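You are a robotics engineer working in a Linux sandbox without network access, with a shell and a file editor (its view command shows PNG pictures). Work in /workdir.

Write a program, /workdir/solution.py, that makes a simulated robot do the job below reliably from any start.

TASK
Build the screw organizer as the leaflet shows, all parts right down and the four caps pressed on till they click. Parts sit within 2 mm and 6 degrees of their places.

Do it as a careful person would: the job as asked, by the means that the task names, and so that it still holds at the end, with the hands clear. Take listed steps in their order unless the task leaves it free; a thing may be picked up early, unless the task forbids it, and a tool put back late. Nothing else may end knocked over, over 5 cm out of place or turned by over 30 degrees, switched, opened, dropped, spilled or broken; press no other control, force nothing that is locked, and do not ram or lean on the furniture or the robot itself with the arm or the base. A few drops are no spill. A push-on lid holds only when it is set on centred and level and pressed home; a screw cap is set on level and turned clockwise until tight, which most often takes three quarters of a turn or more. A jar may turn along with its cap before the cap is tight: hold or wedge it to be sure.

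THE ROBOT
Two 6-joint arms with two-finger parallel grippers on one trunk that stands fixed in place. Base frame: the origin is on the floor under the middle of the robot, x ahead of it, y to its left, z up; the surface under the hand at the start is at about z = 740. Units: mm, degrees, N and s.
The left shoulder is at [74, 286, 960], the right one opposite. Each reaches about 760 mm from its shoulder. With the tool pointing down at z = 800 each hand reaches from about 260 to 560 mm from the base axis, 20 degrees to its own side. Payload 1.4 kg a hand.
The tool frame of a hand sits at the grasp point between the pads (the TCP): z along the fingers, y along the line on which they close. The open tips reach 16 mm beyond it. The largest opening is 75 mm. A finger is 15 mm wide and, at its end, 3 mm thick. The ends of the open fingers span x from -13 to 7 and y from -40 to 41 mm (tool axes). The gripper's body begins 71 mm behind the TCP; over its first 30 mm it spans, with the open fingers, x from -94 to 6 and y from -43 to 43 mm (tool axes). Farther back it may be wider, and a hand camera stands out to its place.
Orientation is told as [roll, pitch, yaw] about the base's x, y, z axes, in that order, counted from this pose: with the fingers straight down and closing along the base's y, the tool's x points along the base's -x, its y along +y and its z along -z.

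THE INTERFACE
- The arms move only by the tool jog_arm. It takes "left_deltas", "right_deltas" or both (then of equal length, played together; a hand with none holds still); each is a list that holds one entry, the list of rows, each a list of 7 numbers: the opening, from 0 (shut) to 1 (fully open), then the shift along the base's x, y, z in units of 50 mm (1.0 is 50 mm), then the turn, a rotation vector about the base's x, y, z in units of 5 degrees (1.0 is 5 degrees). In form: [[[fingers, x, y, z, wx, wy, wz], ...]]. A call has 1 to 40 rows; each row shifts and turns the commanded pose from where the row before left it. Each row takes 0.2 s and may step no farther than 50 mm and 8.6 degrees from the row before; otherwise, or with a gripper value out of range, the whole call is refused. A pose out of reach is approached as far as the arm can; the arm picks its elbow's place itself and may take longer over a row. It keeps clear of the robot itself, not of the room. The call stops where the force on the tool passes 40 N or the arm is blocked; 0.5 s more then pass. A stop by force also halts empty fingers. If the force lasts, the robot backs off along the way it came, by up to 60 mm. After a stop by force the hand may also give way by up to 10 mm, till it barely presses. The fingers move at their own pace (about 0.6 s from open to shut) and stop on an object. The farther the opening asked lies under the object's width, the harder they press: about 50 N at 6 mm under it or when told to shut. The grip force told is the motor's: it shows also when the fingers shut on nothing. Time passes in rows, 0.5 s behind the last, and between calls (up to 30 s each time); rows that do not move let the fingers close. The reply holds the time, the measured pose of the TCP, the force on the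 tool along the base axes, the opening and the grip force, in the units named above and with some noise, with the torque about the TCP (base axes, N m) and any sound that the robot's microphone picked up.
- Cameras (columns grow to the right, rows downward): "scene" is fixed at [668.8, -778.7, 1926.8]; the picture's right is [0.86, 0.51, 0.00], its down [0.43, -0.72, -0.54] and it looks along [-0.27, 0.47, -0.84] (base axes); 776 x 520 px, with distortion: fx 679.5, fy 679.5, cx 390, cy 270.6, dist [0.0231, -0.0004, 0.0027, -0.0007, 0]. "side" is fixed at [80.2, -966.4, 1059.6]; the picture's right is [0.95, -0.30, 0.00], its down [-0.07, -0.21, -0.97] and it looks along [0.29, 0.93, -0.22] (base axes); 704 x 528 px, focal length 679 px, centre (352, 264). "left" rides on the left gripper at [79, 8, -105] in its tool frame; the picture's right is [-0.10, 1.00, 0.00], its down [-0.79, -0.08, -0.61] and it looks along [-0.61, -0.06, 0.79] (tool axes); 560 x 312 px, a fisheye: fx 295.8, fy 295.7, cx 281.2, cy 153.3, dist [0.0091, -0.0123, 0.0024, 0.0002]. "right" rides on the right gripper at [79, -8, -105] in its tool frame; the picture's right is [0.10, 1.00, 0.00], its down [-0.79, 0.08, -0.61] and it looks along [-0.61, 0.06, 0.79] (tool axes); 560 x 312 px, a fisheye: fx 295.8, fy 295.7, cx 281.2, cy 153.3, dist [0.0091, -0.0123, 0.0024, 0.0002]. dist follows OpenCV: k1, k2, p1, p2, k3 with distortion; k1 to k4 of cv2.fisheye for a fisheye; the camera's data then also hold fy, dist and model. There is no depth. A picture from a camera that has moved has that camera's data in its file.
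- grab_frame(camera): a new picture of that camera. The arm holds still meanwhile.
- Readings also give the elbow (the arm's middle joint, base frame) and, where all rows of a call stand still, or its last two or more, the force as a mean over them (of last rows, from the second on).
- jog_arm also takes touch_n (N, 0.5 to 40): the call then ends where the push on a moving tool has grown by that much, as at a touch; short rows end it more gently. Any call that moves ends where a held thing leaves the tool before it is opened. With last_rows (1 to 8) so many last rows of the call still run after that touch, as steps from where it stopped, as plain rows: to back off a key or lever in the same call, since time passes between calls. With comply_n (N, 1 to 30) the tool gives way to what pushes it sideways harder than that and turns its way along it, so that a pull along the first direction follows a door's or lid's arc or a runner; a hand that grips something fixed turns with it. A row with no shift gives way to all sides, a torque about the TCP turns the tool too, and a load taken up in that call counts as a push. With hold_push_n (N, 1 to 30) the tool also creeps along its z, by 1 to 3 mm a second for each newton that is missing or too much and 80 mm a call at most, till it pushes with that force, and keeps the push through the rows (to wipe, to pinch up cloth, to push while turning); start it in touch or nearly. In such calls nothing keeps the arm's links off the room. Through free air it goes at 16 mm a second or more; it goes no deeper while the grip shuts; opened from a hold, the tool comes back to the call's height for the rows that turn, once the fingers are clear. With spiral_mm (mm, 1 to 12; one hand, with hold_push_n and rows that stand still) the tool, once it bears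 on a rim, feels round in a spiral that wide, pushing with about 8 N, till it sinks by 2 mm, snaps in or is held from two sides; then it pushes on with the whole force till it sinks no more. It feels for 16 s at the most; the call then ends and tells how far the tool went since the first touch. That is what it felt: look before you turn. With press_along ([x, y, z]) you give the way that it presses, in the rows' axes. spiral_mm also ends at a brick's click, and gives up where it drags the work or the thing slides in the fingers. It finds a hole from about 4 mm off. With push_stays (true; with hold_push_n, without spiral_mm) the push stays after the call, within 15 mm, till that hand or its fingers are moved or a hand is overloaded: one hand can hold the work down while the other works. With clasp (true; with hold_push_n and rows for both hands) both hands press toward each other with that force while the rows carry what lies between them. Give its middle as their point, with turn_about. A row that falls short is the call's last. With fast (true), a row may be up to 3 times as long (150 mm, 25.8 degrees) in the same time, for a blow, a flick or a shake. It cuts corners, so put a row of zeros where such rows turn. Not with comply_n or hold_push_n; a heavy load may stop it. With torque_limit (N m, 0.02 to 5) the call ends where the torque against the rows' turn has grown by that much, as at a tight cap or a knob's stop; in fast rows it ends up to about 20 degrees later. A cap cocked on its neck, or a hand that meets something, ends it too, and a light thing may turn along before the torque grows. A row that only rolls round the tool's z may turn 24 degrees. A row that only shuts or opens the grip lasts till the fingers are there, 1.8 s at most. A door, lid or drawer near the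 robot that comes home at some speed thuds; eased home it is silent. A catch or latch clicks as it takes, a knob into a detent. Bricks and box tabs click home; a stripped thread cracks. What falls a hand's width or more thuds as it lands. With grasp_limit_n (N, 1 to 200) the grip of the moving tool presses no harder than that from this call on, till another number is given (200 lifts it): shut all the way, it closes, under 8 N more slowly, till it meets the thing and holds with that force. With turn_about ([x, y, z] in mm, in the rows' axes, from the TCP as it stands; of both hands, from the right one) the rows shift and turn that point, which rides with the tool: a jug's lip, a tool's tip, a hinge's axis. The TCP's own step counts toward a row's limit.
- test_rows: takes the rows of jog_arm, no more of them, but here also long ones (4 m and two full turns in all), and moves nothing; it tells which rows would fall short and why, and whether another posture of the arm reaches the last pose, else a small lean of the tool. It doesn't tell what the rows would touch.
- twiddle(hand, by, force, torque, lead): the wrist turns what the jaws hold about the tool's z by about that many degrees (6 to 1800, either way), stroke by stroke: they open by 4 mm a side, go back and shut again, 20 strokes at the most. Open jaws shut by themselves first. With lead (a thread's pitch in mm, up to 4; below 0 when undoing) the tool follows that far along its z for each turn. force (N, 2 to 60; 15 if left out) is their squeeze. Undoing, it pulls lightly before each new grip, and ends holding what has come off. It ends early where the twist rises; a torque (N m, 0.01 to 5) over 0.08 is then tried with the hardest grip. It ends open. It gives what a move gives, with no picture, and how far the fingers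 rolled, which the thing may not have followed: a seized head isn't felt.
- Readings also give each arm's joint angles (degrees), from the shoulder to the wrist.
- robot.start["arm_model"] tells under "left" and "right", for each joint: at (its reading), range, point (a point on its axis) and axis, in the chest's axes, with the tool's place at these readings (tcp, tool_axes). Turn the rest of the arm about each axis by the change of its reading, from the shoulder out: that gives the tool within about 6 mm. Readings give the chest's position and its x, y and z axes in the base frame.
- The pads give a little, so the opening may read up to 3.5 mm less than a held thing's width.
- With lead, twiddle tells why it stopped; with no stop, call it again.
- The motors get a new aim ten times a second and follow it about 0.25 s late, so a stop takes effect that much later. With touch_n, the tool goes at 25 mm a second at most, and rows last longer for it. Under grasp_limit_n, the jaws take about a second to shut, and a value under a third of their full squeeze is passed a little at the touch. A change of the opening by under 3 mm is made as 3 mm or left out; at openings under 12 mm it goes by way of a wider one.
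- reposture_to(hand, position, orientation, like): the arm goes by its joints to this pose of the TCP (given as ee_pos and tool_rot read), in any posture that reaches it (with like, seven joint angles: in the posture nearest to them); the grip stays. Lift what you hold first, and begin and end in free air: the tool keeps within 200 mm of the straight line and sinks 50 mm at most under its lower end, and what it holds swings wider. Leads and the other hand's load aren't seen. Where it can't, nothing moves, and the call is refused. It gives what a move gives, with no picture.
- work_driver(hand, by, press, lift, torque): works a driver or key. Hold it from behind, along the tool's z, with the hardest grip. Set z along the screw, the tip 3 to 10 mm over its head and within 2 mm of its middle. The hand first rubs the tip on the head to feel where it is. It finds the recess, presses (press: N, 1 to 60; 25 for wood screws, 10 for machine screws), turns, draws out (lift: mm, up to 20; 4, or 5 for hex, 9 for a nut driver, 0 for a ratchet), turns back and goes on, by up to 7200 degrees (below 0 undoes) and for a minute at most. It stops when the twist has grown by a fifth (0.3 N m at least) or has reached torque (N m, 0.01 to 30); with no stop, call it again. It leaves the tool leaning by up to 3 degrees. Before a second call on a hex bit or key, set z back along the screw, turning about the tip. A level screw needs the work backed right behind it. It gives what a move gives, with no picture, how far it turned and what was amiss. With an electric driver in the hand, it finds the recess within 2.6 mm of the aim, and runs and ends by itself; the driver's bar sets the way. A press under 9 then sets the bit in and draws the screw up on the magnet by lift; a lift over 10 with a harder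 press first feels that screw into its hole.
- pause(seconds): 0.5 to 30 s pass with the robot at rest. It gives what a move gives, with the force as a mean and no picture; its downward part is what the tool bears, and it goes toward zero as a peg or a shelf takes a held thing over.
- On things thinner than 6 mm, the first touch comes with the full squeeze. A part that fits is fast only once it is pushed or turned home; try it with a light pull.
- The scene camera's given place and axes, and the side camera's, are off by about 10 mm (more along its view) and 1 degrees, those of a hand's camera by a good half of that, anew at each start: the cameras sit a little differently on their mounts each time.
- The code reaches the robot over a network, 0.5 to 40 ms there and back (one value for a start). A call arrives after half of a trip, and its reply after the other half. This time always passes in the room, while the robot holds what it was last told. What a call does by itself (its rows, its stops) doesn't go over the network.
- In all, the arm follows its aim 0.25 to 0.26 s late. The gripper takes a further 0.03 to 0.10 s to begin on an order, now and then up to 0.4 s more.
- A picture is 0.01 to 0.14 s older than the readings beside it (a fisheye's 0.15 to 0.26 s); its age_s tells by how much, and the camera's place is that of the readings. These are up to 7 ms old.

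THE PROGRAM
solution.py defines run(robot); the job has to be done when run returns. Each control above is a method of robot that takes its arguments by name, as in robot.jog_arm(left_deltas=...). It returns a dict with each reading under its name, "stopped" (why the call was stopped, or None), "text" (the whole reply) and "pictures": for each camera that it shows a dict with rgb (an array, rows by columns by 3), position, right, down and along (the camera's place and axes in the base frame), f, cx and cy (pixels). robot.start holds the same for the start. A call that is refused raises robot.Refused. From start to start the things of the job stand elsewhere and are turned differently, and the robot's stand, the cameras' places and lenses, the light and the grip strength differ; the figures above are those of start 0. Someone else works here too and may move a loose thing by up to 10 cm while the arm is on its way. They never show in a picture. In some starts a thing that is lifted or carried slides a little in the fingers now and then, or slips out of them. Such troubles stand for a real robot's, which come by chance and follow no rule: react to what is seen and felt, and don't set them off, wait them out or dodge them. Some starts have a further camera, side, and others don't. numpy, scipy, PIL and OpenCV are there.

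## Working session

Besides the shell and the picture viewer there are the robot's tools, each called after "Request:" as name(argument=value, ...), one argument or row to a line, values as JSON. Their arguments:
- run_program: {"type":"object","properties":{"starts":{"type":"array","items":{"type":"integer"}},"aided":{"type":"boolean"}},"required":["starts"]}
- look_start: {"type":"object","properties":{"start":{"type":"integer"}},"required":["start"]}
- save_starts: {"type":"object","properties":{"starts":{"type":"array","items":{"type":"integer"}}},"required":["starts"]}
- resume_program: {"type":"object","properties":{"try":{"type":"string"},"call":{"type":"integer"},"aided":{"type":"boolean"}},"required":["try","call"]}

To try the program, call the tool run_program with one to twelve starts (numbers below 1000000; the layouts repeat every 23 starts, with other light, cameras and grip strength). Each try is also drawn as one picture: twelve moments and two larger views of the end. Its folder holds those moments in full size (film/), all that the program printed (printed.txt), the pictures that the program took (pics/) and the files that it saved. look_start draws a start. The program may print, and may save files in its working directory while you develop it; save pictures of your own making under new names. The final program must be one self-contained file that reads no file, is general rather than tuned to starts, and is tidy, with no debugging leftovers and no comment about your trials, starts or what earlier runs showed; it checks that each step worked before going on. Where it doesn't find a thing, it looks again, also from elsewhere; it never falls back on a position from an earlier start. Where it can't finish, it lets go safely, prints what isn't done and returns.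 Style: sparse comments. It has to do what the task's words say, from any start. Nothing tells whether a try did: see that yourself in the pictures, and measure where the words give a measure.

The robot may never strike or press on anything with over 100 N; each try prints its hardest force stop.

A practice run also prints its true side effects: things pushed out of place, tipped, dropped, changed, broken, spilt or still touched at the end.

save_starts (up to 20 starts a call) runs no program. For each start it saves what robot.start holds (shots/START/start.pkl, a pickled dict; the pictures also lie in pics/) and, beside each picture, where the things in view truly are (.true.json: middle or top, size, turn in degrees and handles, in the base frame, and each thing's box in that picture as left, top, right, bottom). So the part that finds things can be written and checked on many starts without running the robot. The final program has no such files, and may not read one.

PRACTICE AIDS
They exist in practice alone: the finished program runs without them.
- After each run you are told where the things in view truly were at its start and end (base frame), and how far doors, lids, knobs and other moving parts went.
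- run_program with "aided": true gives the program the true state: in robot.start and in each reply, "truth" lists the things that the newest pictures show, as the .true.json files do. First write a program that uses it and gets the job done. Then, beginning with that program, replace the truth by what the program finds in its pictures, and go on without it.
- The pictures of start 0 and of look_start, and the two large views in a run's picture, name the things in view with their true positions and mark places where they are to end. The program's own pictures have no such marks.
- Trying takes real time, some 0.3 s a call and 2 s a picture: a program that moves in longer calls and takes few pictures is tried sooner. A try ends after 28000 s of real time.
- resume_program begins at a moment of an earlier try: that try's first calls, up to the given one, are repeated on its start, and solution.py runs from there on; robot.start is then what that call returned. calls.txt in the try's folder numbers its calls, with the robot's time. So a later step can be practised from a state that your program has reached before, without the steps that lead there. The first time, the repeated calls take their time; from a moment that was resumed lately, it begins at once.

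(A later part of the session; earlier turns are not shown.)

```bash
cd /workdir; for s in 114 112 102; do echo == $s; grep -E "drag|haul |stopped in|TROUBLE|slid|STRIDE" runs/024_start$s/dev.txt | cut -c1-170 | head -64; done
```

```text
== 114
  haul grip 6.173294319595373 right [ -40.   -168.     26.38] [ 0.77  0.   -0.64] [  1.67  34.52 131.32 -36.86   1.56   3.7 ] 72.54613704962692
STRIDE (array([-0.91,  0.  ,  0.41]), 30) call 26
  haul [-0.84 -0.19 -0.52 -0.    0.11 -0.06] 29.8
  drag 6 [-0.7   0.02 -0.51] [-26.23   0.6  -18.54] [ 5.24 -0.27 -0.07] 29.8
  drag 7.2 [-0.88  0.03 -0.64] [-31.5    0.44 -21.82] [ 7.05 -0.07  0.06] 29.8
  drag 8.4 [-1.08  0.08 -0.77] [-36.01   0.05 -24.71] [ 7.38 -0.24  0.2 ] 29.8
  drag 9.6 [-1.28  0.27 -0.9 ] [-40.62   0.38 -27.45] [ 8.91 -0.67  0.02] 29.8
  drag 10.799999999999999 [-1.49  0.27 -1.08] [-45.21   0.49 -29.94] [10.09  0.29  0.05] 29.8
  drag 11.999999999999998 [-1.49  0.34 -1.08] [-49.84   0.5  -32.74] [11.21  0.01  0.01] 29.8
  drag 13.199999999999998 [-3.03  0.29 -2.13] [-53.26   0.67 -34.64] [12.82  0.13 -0.07] 29.8
  drag 14.399999999999997 [-4.98  0.24 -3.46] [-58.14   0.53 -36.68] [13.25  0.06 -0.27] 29.8
  drag 15.599999999999996 [-5.55  0.22 -3.91] [-65.59   0.48 -40.61] [12.86  0.53 -0.29] 29.8
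  drag 16.799999999999997 [-6.29  0.2  -4.41] [-70.82   0.44 -43.19] [14.06 -0.26  0.16] 29.8
  drag 17.999999999999996 [-7.11  0.17 -4.81] [-76.43   0.41 -45.79] [15.65  0.04  0.  ] 29.8
slid [0. 0. 0. 0. 0. 0.] call 46
  haul grip 6.171696504566402 right [ -40.   -168.     26.38] [ 0.77  0.   -0.64] [  1.63  34.18 131.45 -36.9    1.3    3.47] 72.54613704962692
STRIDE (array([-0.91,  0.  ,  0.41]), 30) call 46
  haul [ 0.45  0.02  0.3   0.09 -0.11  0.03] 29.8
  drag 6 [-0.37 -0.01 -0.36] [-26.06   0.07 -18.05] [ 4.04 -0.21  0.16] 29.8
  drag 7.2 [-0.54 -0.02 -0.48] [-30.86   0.09 -21.32] [ 5.91 -0.54  0.36] 29.8
  drag 8.4 [-0.75 -0.02 -0.66] [-35.45   0.56 -24.15] [ 6.58  0.34 -0.08] 29.8
  drag 9.6 [-1.35 -0.04 -1.08] [-39.47   0.51 -26.72] [ 7.6  -0.03  0.11] 29.8
  drag 10.799999999999999 [-1.67 -0.05 -1.29] [-44.52   0.62 -29.57] [ 8.88  0.2  -0.18] 29.8
  drag 11.999999999999998 [-1.89 -0.06 -1.43] [-49.06   0.43 -32.08] [10.    0.08  0.04] 29.8
  drag 13.199999999999998 [-2.92 -0.09 -2.16] [-53.24   0.64 -34.57] [12.2  -0.28  0.31] 29.8
  drag 14.399999999999997 [-3.66 -0.11 -2.71] [-58.38   0.44 -36.82] [12.18  0.01 -0.01] 29.8
  drag 15.599999999999996 [-5.37 -0.16 -3.87] [-62.6    0.47 -38.66] [12.38 -0.06  0.03] 29.8
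  drag 16.799999999999997 [-5.88 -0.14 -4.24] [-69.77   0.43 -42.34] [13.46 -0.31 -0.18] 29.8
  drag 17.999999999999996 [-6.42 -0.16 -4.59] [-75.06   0.58 -44.79] [15.34  0.19  0.08] 29.8
  drag 19.199999999999996 [-7.08 -0.17 -5.01] [-80.55   0.39 -47.31] [15.53 -0.18 -0.15] 29.8
slid [0. 0. 0. 0. 0. 0.] call 67
  haul grip 6.1959465966157925 right [ -40.   -168.     26.38] [ 0.77  0.   -0.64] [  1.64  34.05 131.6  -36.84   1.32   3.45] 72.54613704962692
STRIDE (array([-0.91,  0.  ,  0.41]), 30) call 67
  haul [ 1.22 -0.55  0.16 -0.05 -0.32 -0.1 ] 29.8
  drag 6 [-0.5  -0.03 -0.62] [-25.67   0.34 -17.52] [ 4.66 -0.59  0.04] 29.8
  drag 7.2 [-0.8  -0.04 -0.83] [-30.74   0.24 -21.33] [ 7.05 -0.07  0.36] 29.8
  drag 8.4 [-1.05 -0.05 -1.04] [-35.14   0.33 -23.98] [ 6.69 -0.09 -0.26] 29.8
  drag 9.6 [-1.16 -0.1  -1.12] [-39.72   0.53 -26.67] [ 8.41 -0.12 -0.12] 29.8
  drag 10.799999999999999 [-1.49 -0.12 -1.34] [-44.1    0.42 -29.28] [ 8.45  0.57 -0.15] 29.8
  drag 11.999999999999998 [-1.73 -0.13 -1.55] [-48.6    0.04 -31.78] [9.31 0.8  0.03] 29.8
  drag 13.199999999999998 [-2.15 -0.14 -1.85] [-53.28  -0.21 -34.02] [12.21  0.41 -0.35] 29.8
  drag 14.399999999999997 [-3.06  0.23 -2.48] [-57.38  -0.24 -36.7 ] [12.53  0.02  0.17] 29.8
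  drag 15.599999999999996 [-3.74  0.23 -2.95] [-62.7    0.08 -38.81] [12.83 -0.35  0.09] 29.8
  drag 16.799999999999997 [-5.91  0.14 -4.41] [-66.78   0.13 -41.08] [13.35 -0.63 -0.04] 29.8
  drag 17.999999999999996 [-6.99  0.1  -5.06] [-73.95  -0.09 -44.17] [15.41 -0.2  -0.06] 29.8
  drag 19.199999999999996 [-7.34  0.09 -5.29] [-79.97  -0.36 -47.23] [15.1  -0.75 -0.25] 29.8
slid [-1.65  0.07  0.    0.    0.   -0.14] call 87
  haul grip 6.116341985200118 left [-90.   168.    26.38] [ 0.77  0.   -0.64] [-42.42  38.19 118.81 -21.59 -31.83 -28.32] 72.54613704962692
STRIDE (array([-0.91,  0.  ,  0.41]), 30) call 87
  haul [-0.83 -1.43  0.79 -0.52  0.37 -0.26] 35.9
  drag 6 [-0.93 -1.77 -0.38] [-19.99   0.63  -7.52] [ 7.3  -1.75  0.07] 35.9
  drag 7.2 [-1.38 -2.49 -0.44] [-25.11  -2.93  -8.7 ] [10.41 -2.24 -0.17] 35.9
  drag 8.4 [-1.69 -2.95 -0.47] [-28.45  -3.73  -9.64] [11.58 -2.08 -1.2 ] 35.9
  drag 9.6 [-1.72 -3.   -0.48] [-31.99  -4.38 -10.46] [12.96 -3.2  -1.  ] 35.9
  drag 10.799999999999999 [-1.86 -3.25 -0.55] [-34.88  -4.77 -11.01] [13.61 -3.36 -1.89] 35.9
  drag 11.999999999999998 [-1.97 -3.42 -0.56] [-38.11  -5.26 -11.83] [13.64 -3.74 -3.03] 35.9
  drag 13.199999999999998 [-2.46 -3.71 -0.72] [-41.02  -5.39 -12.34] [14.41 -3.02 -3.7 ] 35.9
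  drag 14.399999999999997 [-3.07 -4.13 -0.92] [-44.59  -5.26 -13.79] [16.02 -3.76 -2.96] 35.9
  drag 15.599999999999996 [-6.59 -4.99 -1.02] [-45.13  -5.27 -15.28] [16.08 -4.34 -3.06] 35.9
  drag 15.599999999999996 [-8.56 -5.34 -0.99] [-46.67  -5.02 -15.39] [16.4  -4.78 -3.3 ] 35.9
  drag 16.799999999999997 [-10.95  -5.59  -1.13] [-49.85  -4.8  -16.73] [16.01 -2.61 -2.98] 35.9
  drag 17.999999999999996 [-14.26  -6.1   -1.43] [-52.74  -3.76 -18.06] [15.89 -2.74 -2.76] 35.9
  drag 17.999999999999996 [-18.74  -6.98  -1.62] [-52.06  -2.63 -18.14] [16.45 -4.12 -2.93] 35.9
  drag 17.999999999999996 [-22.7   -7.6   -1.43] [-52.87  -2.2  -18.42] [15.39 -3.49 -3.28] 35.9
== 112
  haul grip 7.132107013370064 right [  10.   -168.     26.38] [ 0.77  0.   -0.64] [-11.87  44.28 110.28 -20.75  -8.31  -9.17] 72.54613704962692
STRIDE (array([-0.91,  0.  ,  0.41]), 30) call 46
  haul [ 0.41  1.32 -0.53  0.2  -0.13  0.06] 29.6
  drag 6 [-1.23 -0.49 -0.91] [-23.3   -1.55 -11.85] [ 6.84 -0.53 -0.19] 29.6
  drag 7.2 [-1.45 -0.42 -1.08] [-28.35  -3.15 -13.7 ] [8.68 0.1  0.07] 29.6
  drag 8.4 [-1.8  -0.62 -1.04] [-32.09  -3.78 -15.5 ] [12.13  0.06 -0.13] 29.6
  drag 9.6 [-1.94 -0.56 -1.14] [-36.07  -4.23 -16.86] [12.38  0.87 -0.08] 29.6
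  drag 10.799999999999999 [-2.14 -0.52 -1.22] [-39.72  -3.88 -18.38] [13.91  0.46 -0.61] 29.6
  drag 11.999999999999998 [-2.39 -0.43 -1.39] [-43.46  -3.79 -19.79] [13.54  0.33 -1.05] 29.6
  drag 13.199999999999998 [-2.83 -0.38 -1.41] [-47.2   -3.52 -21.43] [15.82  0.14 -1.07] 29.6
  drag 14.399999999999997 [-3.8  -0.18 -1.83] [-50.66  -3.67 -22.49] [15.25  1.18 -1.35] 29.6
  drag 15.599999999999996 [-6.33  0.25 -2.15] [-53.42  -3.45 -24.22] [15.19  0.68 -1.56] 29.6
  drag 16.799999999999997 [-8.19  0.14 -2.48] [-59.07  -2.5  -26.07] [14.98  1.03 -1.57] 29.6
  drag 17.999999999999996 [-12.17   0.28  -2.32] [-61.64  -2.54 -28.27] [15.64  0.78 -1.22] 29.6
  drag 17.999999999999996 [-15.46   0.16  -1.96] [-63.91  -2.02 -29.09] [15.88  0.99 -1.26] 29.6
  drag 17.999999999999996 [-19.18   0.12  -2.09] [-64.75  -1.97 -29.  ] [15.5   1.58 -1.19] 29.6
  drag 17.999999999999996 [-21.31   0.2   -2.03] [-67.87  -1.83 -29.77] [15.03  1.37 -1.43] 29.6
  drag 19.199999999999996 [-26.3   -0.15  -2.29] [-70.28  -1.02 -31.05] [16.1   0.72 -0.95] 29.6
  drag 19.199999999999996 [-29.8    0.02  -2.24] [-73.91  -1.25 -32.08] [16.15  0.85 -0.79] 29.6
  drag 19.199999999999996 [-33.34  -0.1   -2.49] [-75.55  -0.64 -32.12] [16.43  1.17 -0.74] 29.6
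slid [-22.03  -0.5    0.     0.     0.    -2.35] call 72
  haul grip 6.2392913403449395 right [-90.   168.    26.38] [ 0.77  0.   -0.64] [ 40.91  40.13 116.18 -13.94  32.25  30.43] 72.54613704962692
STRIDE (array([-0.91,  0.  ,  0.41]), np.float64(22.861548062223665)) call 72
  haul [0.06 0.08 0.19 0.01 0.13 0.04] 35.9
  drag 6 [-1.19  0.34 -0.7 ] [-20.66   2.65  -4.9 ] [6.11 0.62 0.25] 35.9
  drag 7.2 [-1.73  0.41 -0.9 ] [-25.14   3.91  -5.7 ] [9.64 1.36 0.  ] 35.9
  drag 8.4 [-1.8   0.74 -0.68] [-28.57   4.28  -6.3 ] [11.95  1.97 -0.15] 35.9
  drag 9.6 [-2.1   0.74 -0.68] [-31.44   5.12  -6.41] [12.38  2.29 -1.87] 35.9
  drag 10.799999999999999 [-2.46  0.66 -0.77] [-34.5    5.63  -6.67] [13.25  2.04 -2.21] 35.9
  drag 11.999999999999998 [-2.9   0.73 -0.84] [-37.74   5.82  -7.18] [13.54  0.14 -2.26] 35.9
  drag 13.199999999999998 [-3.55  0.33 -0.87] [-40.59   6.51  -7.89] [14.31  0.84 -3.16] 35.9
  drag 14.399999999999997 [-5.43 -0.12 -0.98] [-43.07   6.36  -9.25] [14.62  1.08 -2.44] 35.9
  drag 15.599999999999996 [-8.25 -1.15 -1.24] [-45.85   6.61 -10.55] [15.21 -0.37 -2.91] 35.9
  drag 16.799999999999997 [-10.72  -1.82  -1.57] [-50.35   5.5  -11.92] [15.28 -1.09 -3.16] 35.9
  drag 17.999999999999996 [-14.14  -3.08  -1.41] [-53.43   5.37 -13.77] [16.36 -1.12 -2.83] 35.9
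  drag 17.999999999999996 [-17.79  -4.31  -1.32] [-53.71   4.6  -13.9 ] [16.24 -0.46 -2.93] 35.9
  drag 17.999999999999996 [-22.62  -5.7   -1.13] [-53.15   4.17 -14.25] [16.27 -0.73 -2.98] 35.9
  drag 17.999999999999996 [-25.87  -6.73  -1.25] [-55.32   3.08 -14.24] [16.18 -1.29 -3.18] 35.9
slid [-38.49  -3.08   0.     0.     0.    -0.3 ] call 96
  haul grip 10.553285226479371 right [ -30.  -168.    27.5] [ 0.  0. -1.] [-10.58  59.36  64.69  59.33   0.91 -11.53] 159.80815905899658
STRIDE (array([0.91, 0.  , 0.41]), 30) call 96
  haul [ 0.5  -1.21 -0.49 -0.22 -0.3   0.02] 30.0
  drag 6 [ 2.34 -0.53  0.25] [54.   -0.11 33.21] [-4.06 -0.63 -6.24] 30.0
  drag 7.2 [ 3.44 -0.82  0.84] [64.52 -0.   38.49] [-6.21 -1.05 -7.38] 30.0
  drag 8.4 [ 4.18 -0.95  0.71] [72.81 -0.37 42.64] [-5.69 -2.19 -7.73] 30.0
TEXT right ['stops so far: 1', 'stopped in row 5 (right hand): the arm was blocked; the commanded pose is now the measured one']
TROUBLE the right arm was stopped: stopped in row 5 (right hand): the arm was blocked; the commanded pose is now the measured one
slid [-37.28  -2.86   0.     0.     0.    -0.15] call 110
  haul grip 10.559726304368597 right [ -30.  -168.    27.5] [ 0.  0. -1.] [-10.27  59.7   64.09  59.5    0.79 -11.69] 159.80815905899658
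STRIDE (array([0.91, 0.  , 0.41]), 30) call 110
  haul [-0.48  0.72 -0.6   0.01 -0.03  0.08] 30.0
  drag 6 [ 2.23 -0.41  0.29] [53.44 -1.4  32.51] [-4.17 -0.43 -6.97] 30.0
  drag 7.2 [ 2.74 -0.5   0.1 ] [64.26 -0.05 37.56] [-5.87 -0.92 -7.53] 30.0
  drag 8.4 [ 3.85 -0.72  0.16] [71.92  0.14 41.67] [-9.65 -1.14 -8.43] 30.0
  drag 9.6 [ 4.56 -0.88 -0.37] [80.46 -0.01 46.34] [-6.06 -1.86 -8.14] 30.0
slid [-36.21  -2.61   0.     0.     0.    -0.  ] call 123
== 102
  haul grip 6.137997021345949 right [ -40.   -168.     26.38] [ 0.77  0.   -0.64] [-13.25  36.31 127.36 -32.64  -8.21  -9.46] 72.54613704962692
STRIDE (array([-0.91,  0.  ,  0.41]), 30) call 24
  haul [-0.08 -0.13 -0.85 -0.04  0.1  -0.07] 29.8
  drag 6 [-1.08 -0.2  -0.8 ] [-25.74  -0.03 -16.44] [ 5.84  0.14 -0.06] 29.8
  drag 7.2 [-1.41 -0.23 -1.04] [-31.46  -1.81 -19.33] [7.76 0.15 0.17] 29.8
  drag 8.4 [-1.71 -0.3  -1.23] [-35.91  -1.81 -21.79] [9.01 1.08 0.17] 29.8
  drag 9.6 [-1.92 -0.25 -1.4 ] [-40.57  -2.08 -24.19] [ 9.44  1.09 -0.18] 29.8
  drag 10.799999999999999 [-1.92 -0.25 -1.4 ] [-44.68  -1.66 -26.53] [11.44  1.    0.  ] 29.8
  drag 11.999999999999998 [-1.92 -0.25 -1.4 ] [-48.98  -1.43 -28.77] [11.78  1.22 -0.01] 29.8
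  drag 13.199999999999998 [-2.5  -0.39 -1.71] [-52.93  -0.79 -30.73] [13.61  0.23 -0.14] 29.8
  drag 14.399999999999997 [-3.4  -0.21 -2.41] [-57.34  -0.92 -32.54] [14.08  0.77  0.25] 29.8
  drag 15.599999999999996 [-4.22 -0.29 -2.73] [-62.49  -0.13 -35.23] [14.06  1.16 -0.04] 29.8
  drag 16.799999999999997 [-6.32  0.21 -4.  ] [-66.12  -0.09 -36.38] [15.21  0.91  0.07] 29.8
  drag 17.999999999999996 [-6.88  0.35 -4.37] [-73.46   1.28 -39.86] [16.56  1.12  0.02] 29.8
  drag 19.199999999999996 [-7.6   0.6  -4.58] [-78.14   1.61 -41.93] [15.54  1.5  -0.19] 29.8
slid [-1.33  0.07  0.    0.    0.   -0.14] call 47
  haul grip 6.143049610936798 right [-90.   168.    26.38] [ 0.77  0.   -0.64] [ 40.72  39.62 116.48 -18.35  31.74  28.62] 72.54613704962692
STRIDE (array([-0.91,  0.  ,  0.41]), 30) call 47
  haul [-1.48  0.93 -0.22  0.26  0.42  0.37] 35.8
  drag 6 [-1.43  1.45 -0.7 ] [-19.8    0.06  -7.11] [ 7.12  2.41 -0.03] 35.8
  drag 7.2 [-1.79  2.21 -0.72] [-25.29   2.46  -7.98] [10.33  2.55  0.19] 35.8
  drag 8.4 [-1.93  2.48 -0.79] [-28.36   3.74  -8.68] [10.97  2.56 -0.35] 35.8
  drag 9.6 [-2.07  2.72 -0.85] [-31.65   4.09  -9.56] [12.47  2.86 -1.07] 35.8
  drag 10.799999999999999 [-2.49  2.66 -0.84] [-34.81   4.65 -10.26] [13.75  2.92 -1.53] 35.8
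  drag 11.999999999999998 [-2.67  3.03 -0.74] [-37.99   4.76 -10.76] [14.    2.56 -1.82] 35.8
  drag 13.199999999999998 [-2.89  3.02 -0.74] [-41.14   5.33 -11.19] [15.25  2.75 -2.63] 35.8
  drag 14.399999999999997 [-5.98  2.4  -0.73] [-41.92   5.88 -12.65] [14.98  1.71 -2.09] 35.8
  drag 14.399999999999997 [-6.4   2.31 -0.92] [-45.08   4.81 -12.67] [14.82  1.85 -2.65] 35.8
  drag 15.599999999999996 [-9.01  1.61 -1.  ] [-46.67   5.16 -14.31] [15.3   1.14 -2.62] 35.8
  drag 16.799999999999997 [-11.93   0.61  -1.08] [-50.52   4.69 -15.96] [15.28  0.82 -2.78] 35.8
  drag 17.999999999999996 [-15.47  -0.63  -1.32] [-54.21   4.   -17.46] [15.67 -0.48 -3.31] 35.8
  drag 17.999999999999996 [-18.89  -1.35  -1.09] [-55.14   2.55 -18.19] [16.47 -0.81 -2.79] 35.8
  drag 17.999999999999996 [-22.6   -2.74  -1.25] [-55.42   2.66 -17.98] [16.24 -0.87 -3.25] 35.8
  drag 17.999999999999996 [-25.53  -3.59  -1.21] [-56.75   1.48 -18.46] [16.3  -0.55 -2.84] 35.8
  drag 19.199999999999996 [-28.57  -3.85  -1.06] [-60.95  -0.19 -20.16] [16.33 -1.56 -3.25] 35.8
  drag 19.199999999999996 [-31.71  -4.63  -1.3 ] [-61.49  -0.04 -19.9 ] [16.45 -1.58 -3.33] 35.8
slid [-22.56  -3.67   0.     0.     0.     2.44] call 74
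  haul grip 6.140062249304971 right [ -30.   -168.     26.38] [ 0.77  0.   -0.64] [-14.82  35.84 127.86 -32.34 -11.03 -12.13] 72.54613704962692
STRIDE (array([-0.91,  0.  ,  0.41]), np.float64(22.57998947575428)) call 74
  haul [ 1.23 -1.8   1.6  -0.32 -0.44 -0.22] 29.8
  drag 6 [-1.06 -0.91 -0.7 ] [-24.93  -0.13 -15.32] [ 5.99 -0.03  0.09] 29.8
  drag 7.2 [-1.47 -1.23 -0.99] [-30.53  -2.8  -18.26] [ 8.78  0.55 -0.21] 29.8
  drag 8.4 [-1.57 -1.5  -1.02] [-34.83  -2.97 -20.48] [9.47 1.28 0.07] 29.8
  drag 9.6 [-1.66 -1.47 -1.08] [-38.96  -3.08 -22.84] [10.08  1.44 -0.15] 29.8
  drag 10.799999999999999 [-1.93 -1.39 -1.31] [-42.81  -2.89 -24.83] [10.74  1.11  0.17] 29.8
  drag 11.999999999999998 [-2.13 -1.32 -1.45] [-47.1   -2.71 -26.98] [12.51  0.53 -0.06] 29.8
  drag 13.199999999999998 [-2.54 -1.24 -1.75] [-51.1   -2.53 -28.95] [13.6   1.05 -0.1 ] 29.8
  drag 14.399999999999997 [-3.55 -1.1  -2.41] [-54.87  -2.37 -30.67] [14.24  0.77 -0.49] 29.8
  drag 15.599999999999996 [-4.03 -0.97 -2.79] [-60.14  -1.97 -33.06] [14.55  1.5  -0.19] 29.8
  drag 16.799999999999997 [-5.96 -0.44 -4.05] [-63.42  -1.89 -34.31] [15.23  1.76 -0.26] 29.8
  drag 17.999999999999996 [-8.55  0.1  -4.72] [-68.28  -1.13 -37.39] [16.44  1.26 -0.3 ] 29.8
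  drag 19.199999999999996 [-8.91  0.19 -4.83] [-75.64  -0.26 -40.02] [16.47  1.82 -0.09] 29.8
slid [-24.55  -3.68   0.     0.     0.     2.22] call 95
  haul grip 6.14281809319797 right [ -30.   -168.     26.38] [ 0.77  0.   -0.64] [-14.36  35.47 128.54 -32.71 -10.92 -11.92] 72.54613704962692
STRIDE (array([-0.91,  0.  ,  0.41]), np.float64(19.957908936642053)) call 95
  haul [-1.3   0.95 -0.69  0.07  0.41  0.1 ] 29.8
  drag 6 [-0.72 -0.29 -0.48] [-25.38  -0.37 -15.42] [ 6.16 -1.04 -0.05] 29.8
  drag 7.2 [-0.99 -0.3  -0.66] [-31.01  -2.34 -18.32] [ 7.62 -0.2   0.39] 29.8
  drag 8.4 [-1.31 -0.42 -0.85] [-35.33  -2.24 -20.77] [ 9.02  0.41 -0.02] 29.8
  drag 9.6 [-1.73 -0.93 -1.04] [-39.51  -1.81 -23.29] [10.32  0.79 -0.23] 29.8
  drag 10.799999999999999 [-1.92 -0.87 -1.18] [-43.9   -1.82 -25.33] [11.26  0.96 -0.19] 29.8
  drag 11.999999999999998 [-2.57 -0.66 -1.63] [-48.17  -1.63 -27.54] [12.38  0.66 -0.14] 29.8
  drag 13.199999999999998 [-3.32 -0.42 -2.14] [-52.01  -1.25 -29.37] [12.37  1.41  0.02] 29.8
  drag 14.399999999999997 [-4.6  -0.06 -2.98] [-56.72  -0.86 -31.65] [14.51  0.11  0.18] 29.8
```

```bash
cd /workdir && grep -vE "travel|drag" runs/024_start112/dev.txt | cut -c1-170 | sed -n 17,80p
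```

```text
corner post [  26. -168.   30.] v 19 q 0.33 n 230 s -55 lead 5
cap [  26. -168.   30.] v 67 q 0.83 n 300 s 155 lead 50
cap [  26. -168.   30.] v 66 q 0.83 n 302 s 156 lead 54
corner post [-150. -120.   17.] v 102 q 0.78 n 337 s 377 lead 82
cap [-150. -120.   17.] v 57 q 0.75 n 307 s 121 lead 43
cap [-150. -120.   17.] v 58 q 0.75 n 293 s 119 lead 41
corner post [ -58. -204.   17.] v 30 q 0.00 n 221 s -221 lead 41
cap [ -58. -204.   17.] v 60 q 0.76 n 294 s 96 lead 6
cap [ -58. -204.   17.] v 58 q 0.76 n 306 s 100 lead 9
corner post [ 22. 168.  50.] v 90 q 0.82 n 267 s 191 lead 48
corner post [ 22. 168.  50.] v 91 q 0.82 n 267 s 190 lead 49
cap [ 22. 168.  50.] v 48 q 0.30 n 195 s -44 lead 3
cap [ 22. 168.  50.] v 47 q 0.35 n 203 s -48 lead 7
cap [134. -84.  17.] v 40 q 0.79 n 408 s 157 lead 92
cap [134. -84.  17.] v 40 q 0.80 n 400 s 154 lead 85
corner post [-166.  -44.   17.] v 54 q 0.83 n 176 s 114 lead 20
corner post [-166.  -44.   17.] v 51 q 0.83 n 200 s 141 lead 30
cap [-166.  -44.   17.] v 26 q 0.50 n 143 s 4 lead 1
cap [-166.  -44.   17.] v 27 q 0.43 n 149 s -6 lead 21
corner post [138. 212.  17.] v 57 q 0.65 n 142 s 101 lead 6
corner post [138. 212.  17.] v 60 q 0.80 n 140 s 239 lead 41
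cap [138. 212.  17.] v 28 q 0.41 n 97 s 9 lead 3
cap [138. 212.  17.] v 28 q 0.60 n 120 s 18 lead 17
cap [154. 240.   5.] v 27 q 0.00 n 3 s -4 lead 2
cap [154. 240.   5.] v 28 q 0.00 n 11 s -11 lead 4
cap [158. 256.   5.] v 25 q 0.00 n 2 s -2 lead 0
cap [-26. 440.  50.] v 35 q 0.29 n 113 s -28 lead 7
cap [-26. 440.  50.] v 35 q 0.28 n 103 s -22 lead 6
cap [170. 268.   5.] v 11 q 0.52 n 21 s 9 lead 2
cap [170. 268.   5.] v 14 q 0.60 n 24 s 7 lead 1
cap [ 50. 244.  30.] v 6 q 0.48 n 23 s 2 lead 1
cap [ 50. 244.  30.] v 6 q 0.45 n 9 s 2 lead 1
cap [ 54. 260.  30.] v 6 q 0.40 n 21 s 1 lead 0
cap [ 54. 260.  30.] v 6 q 0.11 n 1 s 0 lead 0
cap [234. 428.  50.] v 7 q 0.13 n 30 s -16 lead 2
cap [234. 428.  50.] v 8 q 0.15 n 28 s -16 lead 2
cap [ 70. 300.  17.] v 4 q 0.00 n 0 s -0 lead 0
cap [-42. 440.  50.] v 35 q 0.28 n 116 s -30 lead 11
cap [-42. 440.  50.] v 35 q 0.27 n 109 s -27 lead 4
    cam right [-2.98  1.17 -1.56  0.26 -0.39  0.31] q 0.81 n 529
inspect cap [ -57.86 -200.89   22.4 ] q 0.76 n 373 lead 32
    cam left [-1.34 -1.59  1.77 -0.15 -0.28  0.02] q 0.73 n 601
inspect cap [154.57 239.4    9.37] q 0.20 n 78 lead 13
    cam left [-0.69  0.51 -1.28  0.1   0.3   0.24] q 0.81 n 429
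inspect cap [153.52 240.37  10.06] q 0.13 n 110 lead 4
    cam left [ 0.5   0.37  0.72  0.1  -0.11  0.09] q 0.76 n 431
inspect cap [152.94 241.04   9.84] q 0.08 n 169 lead 4
    cam left [-0.38 -1.46  0.73  0.02  0.1  -0.23] q 0.79 n 452
inspect cap [153.41 239.78  10.43] q 0.07 n 222 lead 1
    cam left [ 1.19  0.19  0.42 -0.04 -0.24  0.03] q 0.81 n 768
sweep left [-34.3   64.75  46.02  48.17 -30.63 111.77] err [ 0.02  0.08 -0.13 -0.04 -0.07  0.11] q 0.81 n 768 True
    cam left [ 0.3  -1.68  0.2  -0.07  0.12 -0.01] q 0.82 n 816
sweep left [-50.05  55.79  63.67  58.95 -48.76 104.96] err [ 0.07  0.5  -0.85  1.06  0.13 -0.35] q 0.82 n 816 True
    cam right [ 0.66  0.5  -1.01  0.13 -0.21 -0.1 ] q 0.74 n 688
sweep right [ 9.12 34.47 90.93 67.59 20.6  -2.99] err [-0.03 -0.24 -0.22  0.17  0.03  0.05] q 0.74 n 688 True
    cam right [-0.13 -1.04  0.63 -0.02  0.07 -0.29] q 0.74 n 559
sweep right [-34.02  38.86  72.95  70.58  10.26  11.42] err [ 0.07 -0.08  0.04 -0.07 -0.15  0.02] q 0.74 n 559 True
cap [-154. -120.   17.] v 63 q 0.86 n 255 s 139 lead 44
cap [-154. -120.   17.] v 63 q 0.86 n 260 s 141 lead 46
kit at [ 549.05 -224.4   730.12]
  haul grip 7.132107013370064 right [  10.   -168.     26.38] [ 0.77  0.   -0.64] [-11.87  44.28 110.28 -20.75  -8.31  -9.17] 72.54613704962692
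STRIDE (array([-0.91,  0.  ,  0.41]), 30) call 46
    cam right [-0.39  0.12  0.66 -0.16  0.11  0.32] q 0.83 n 248
    line right [ 0.53  0.41 -0.46]
```

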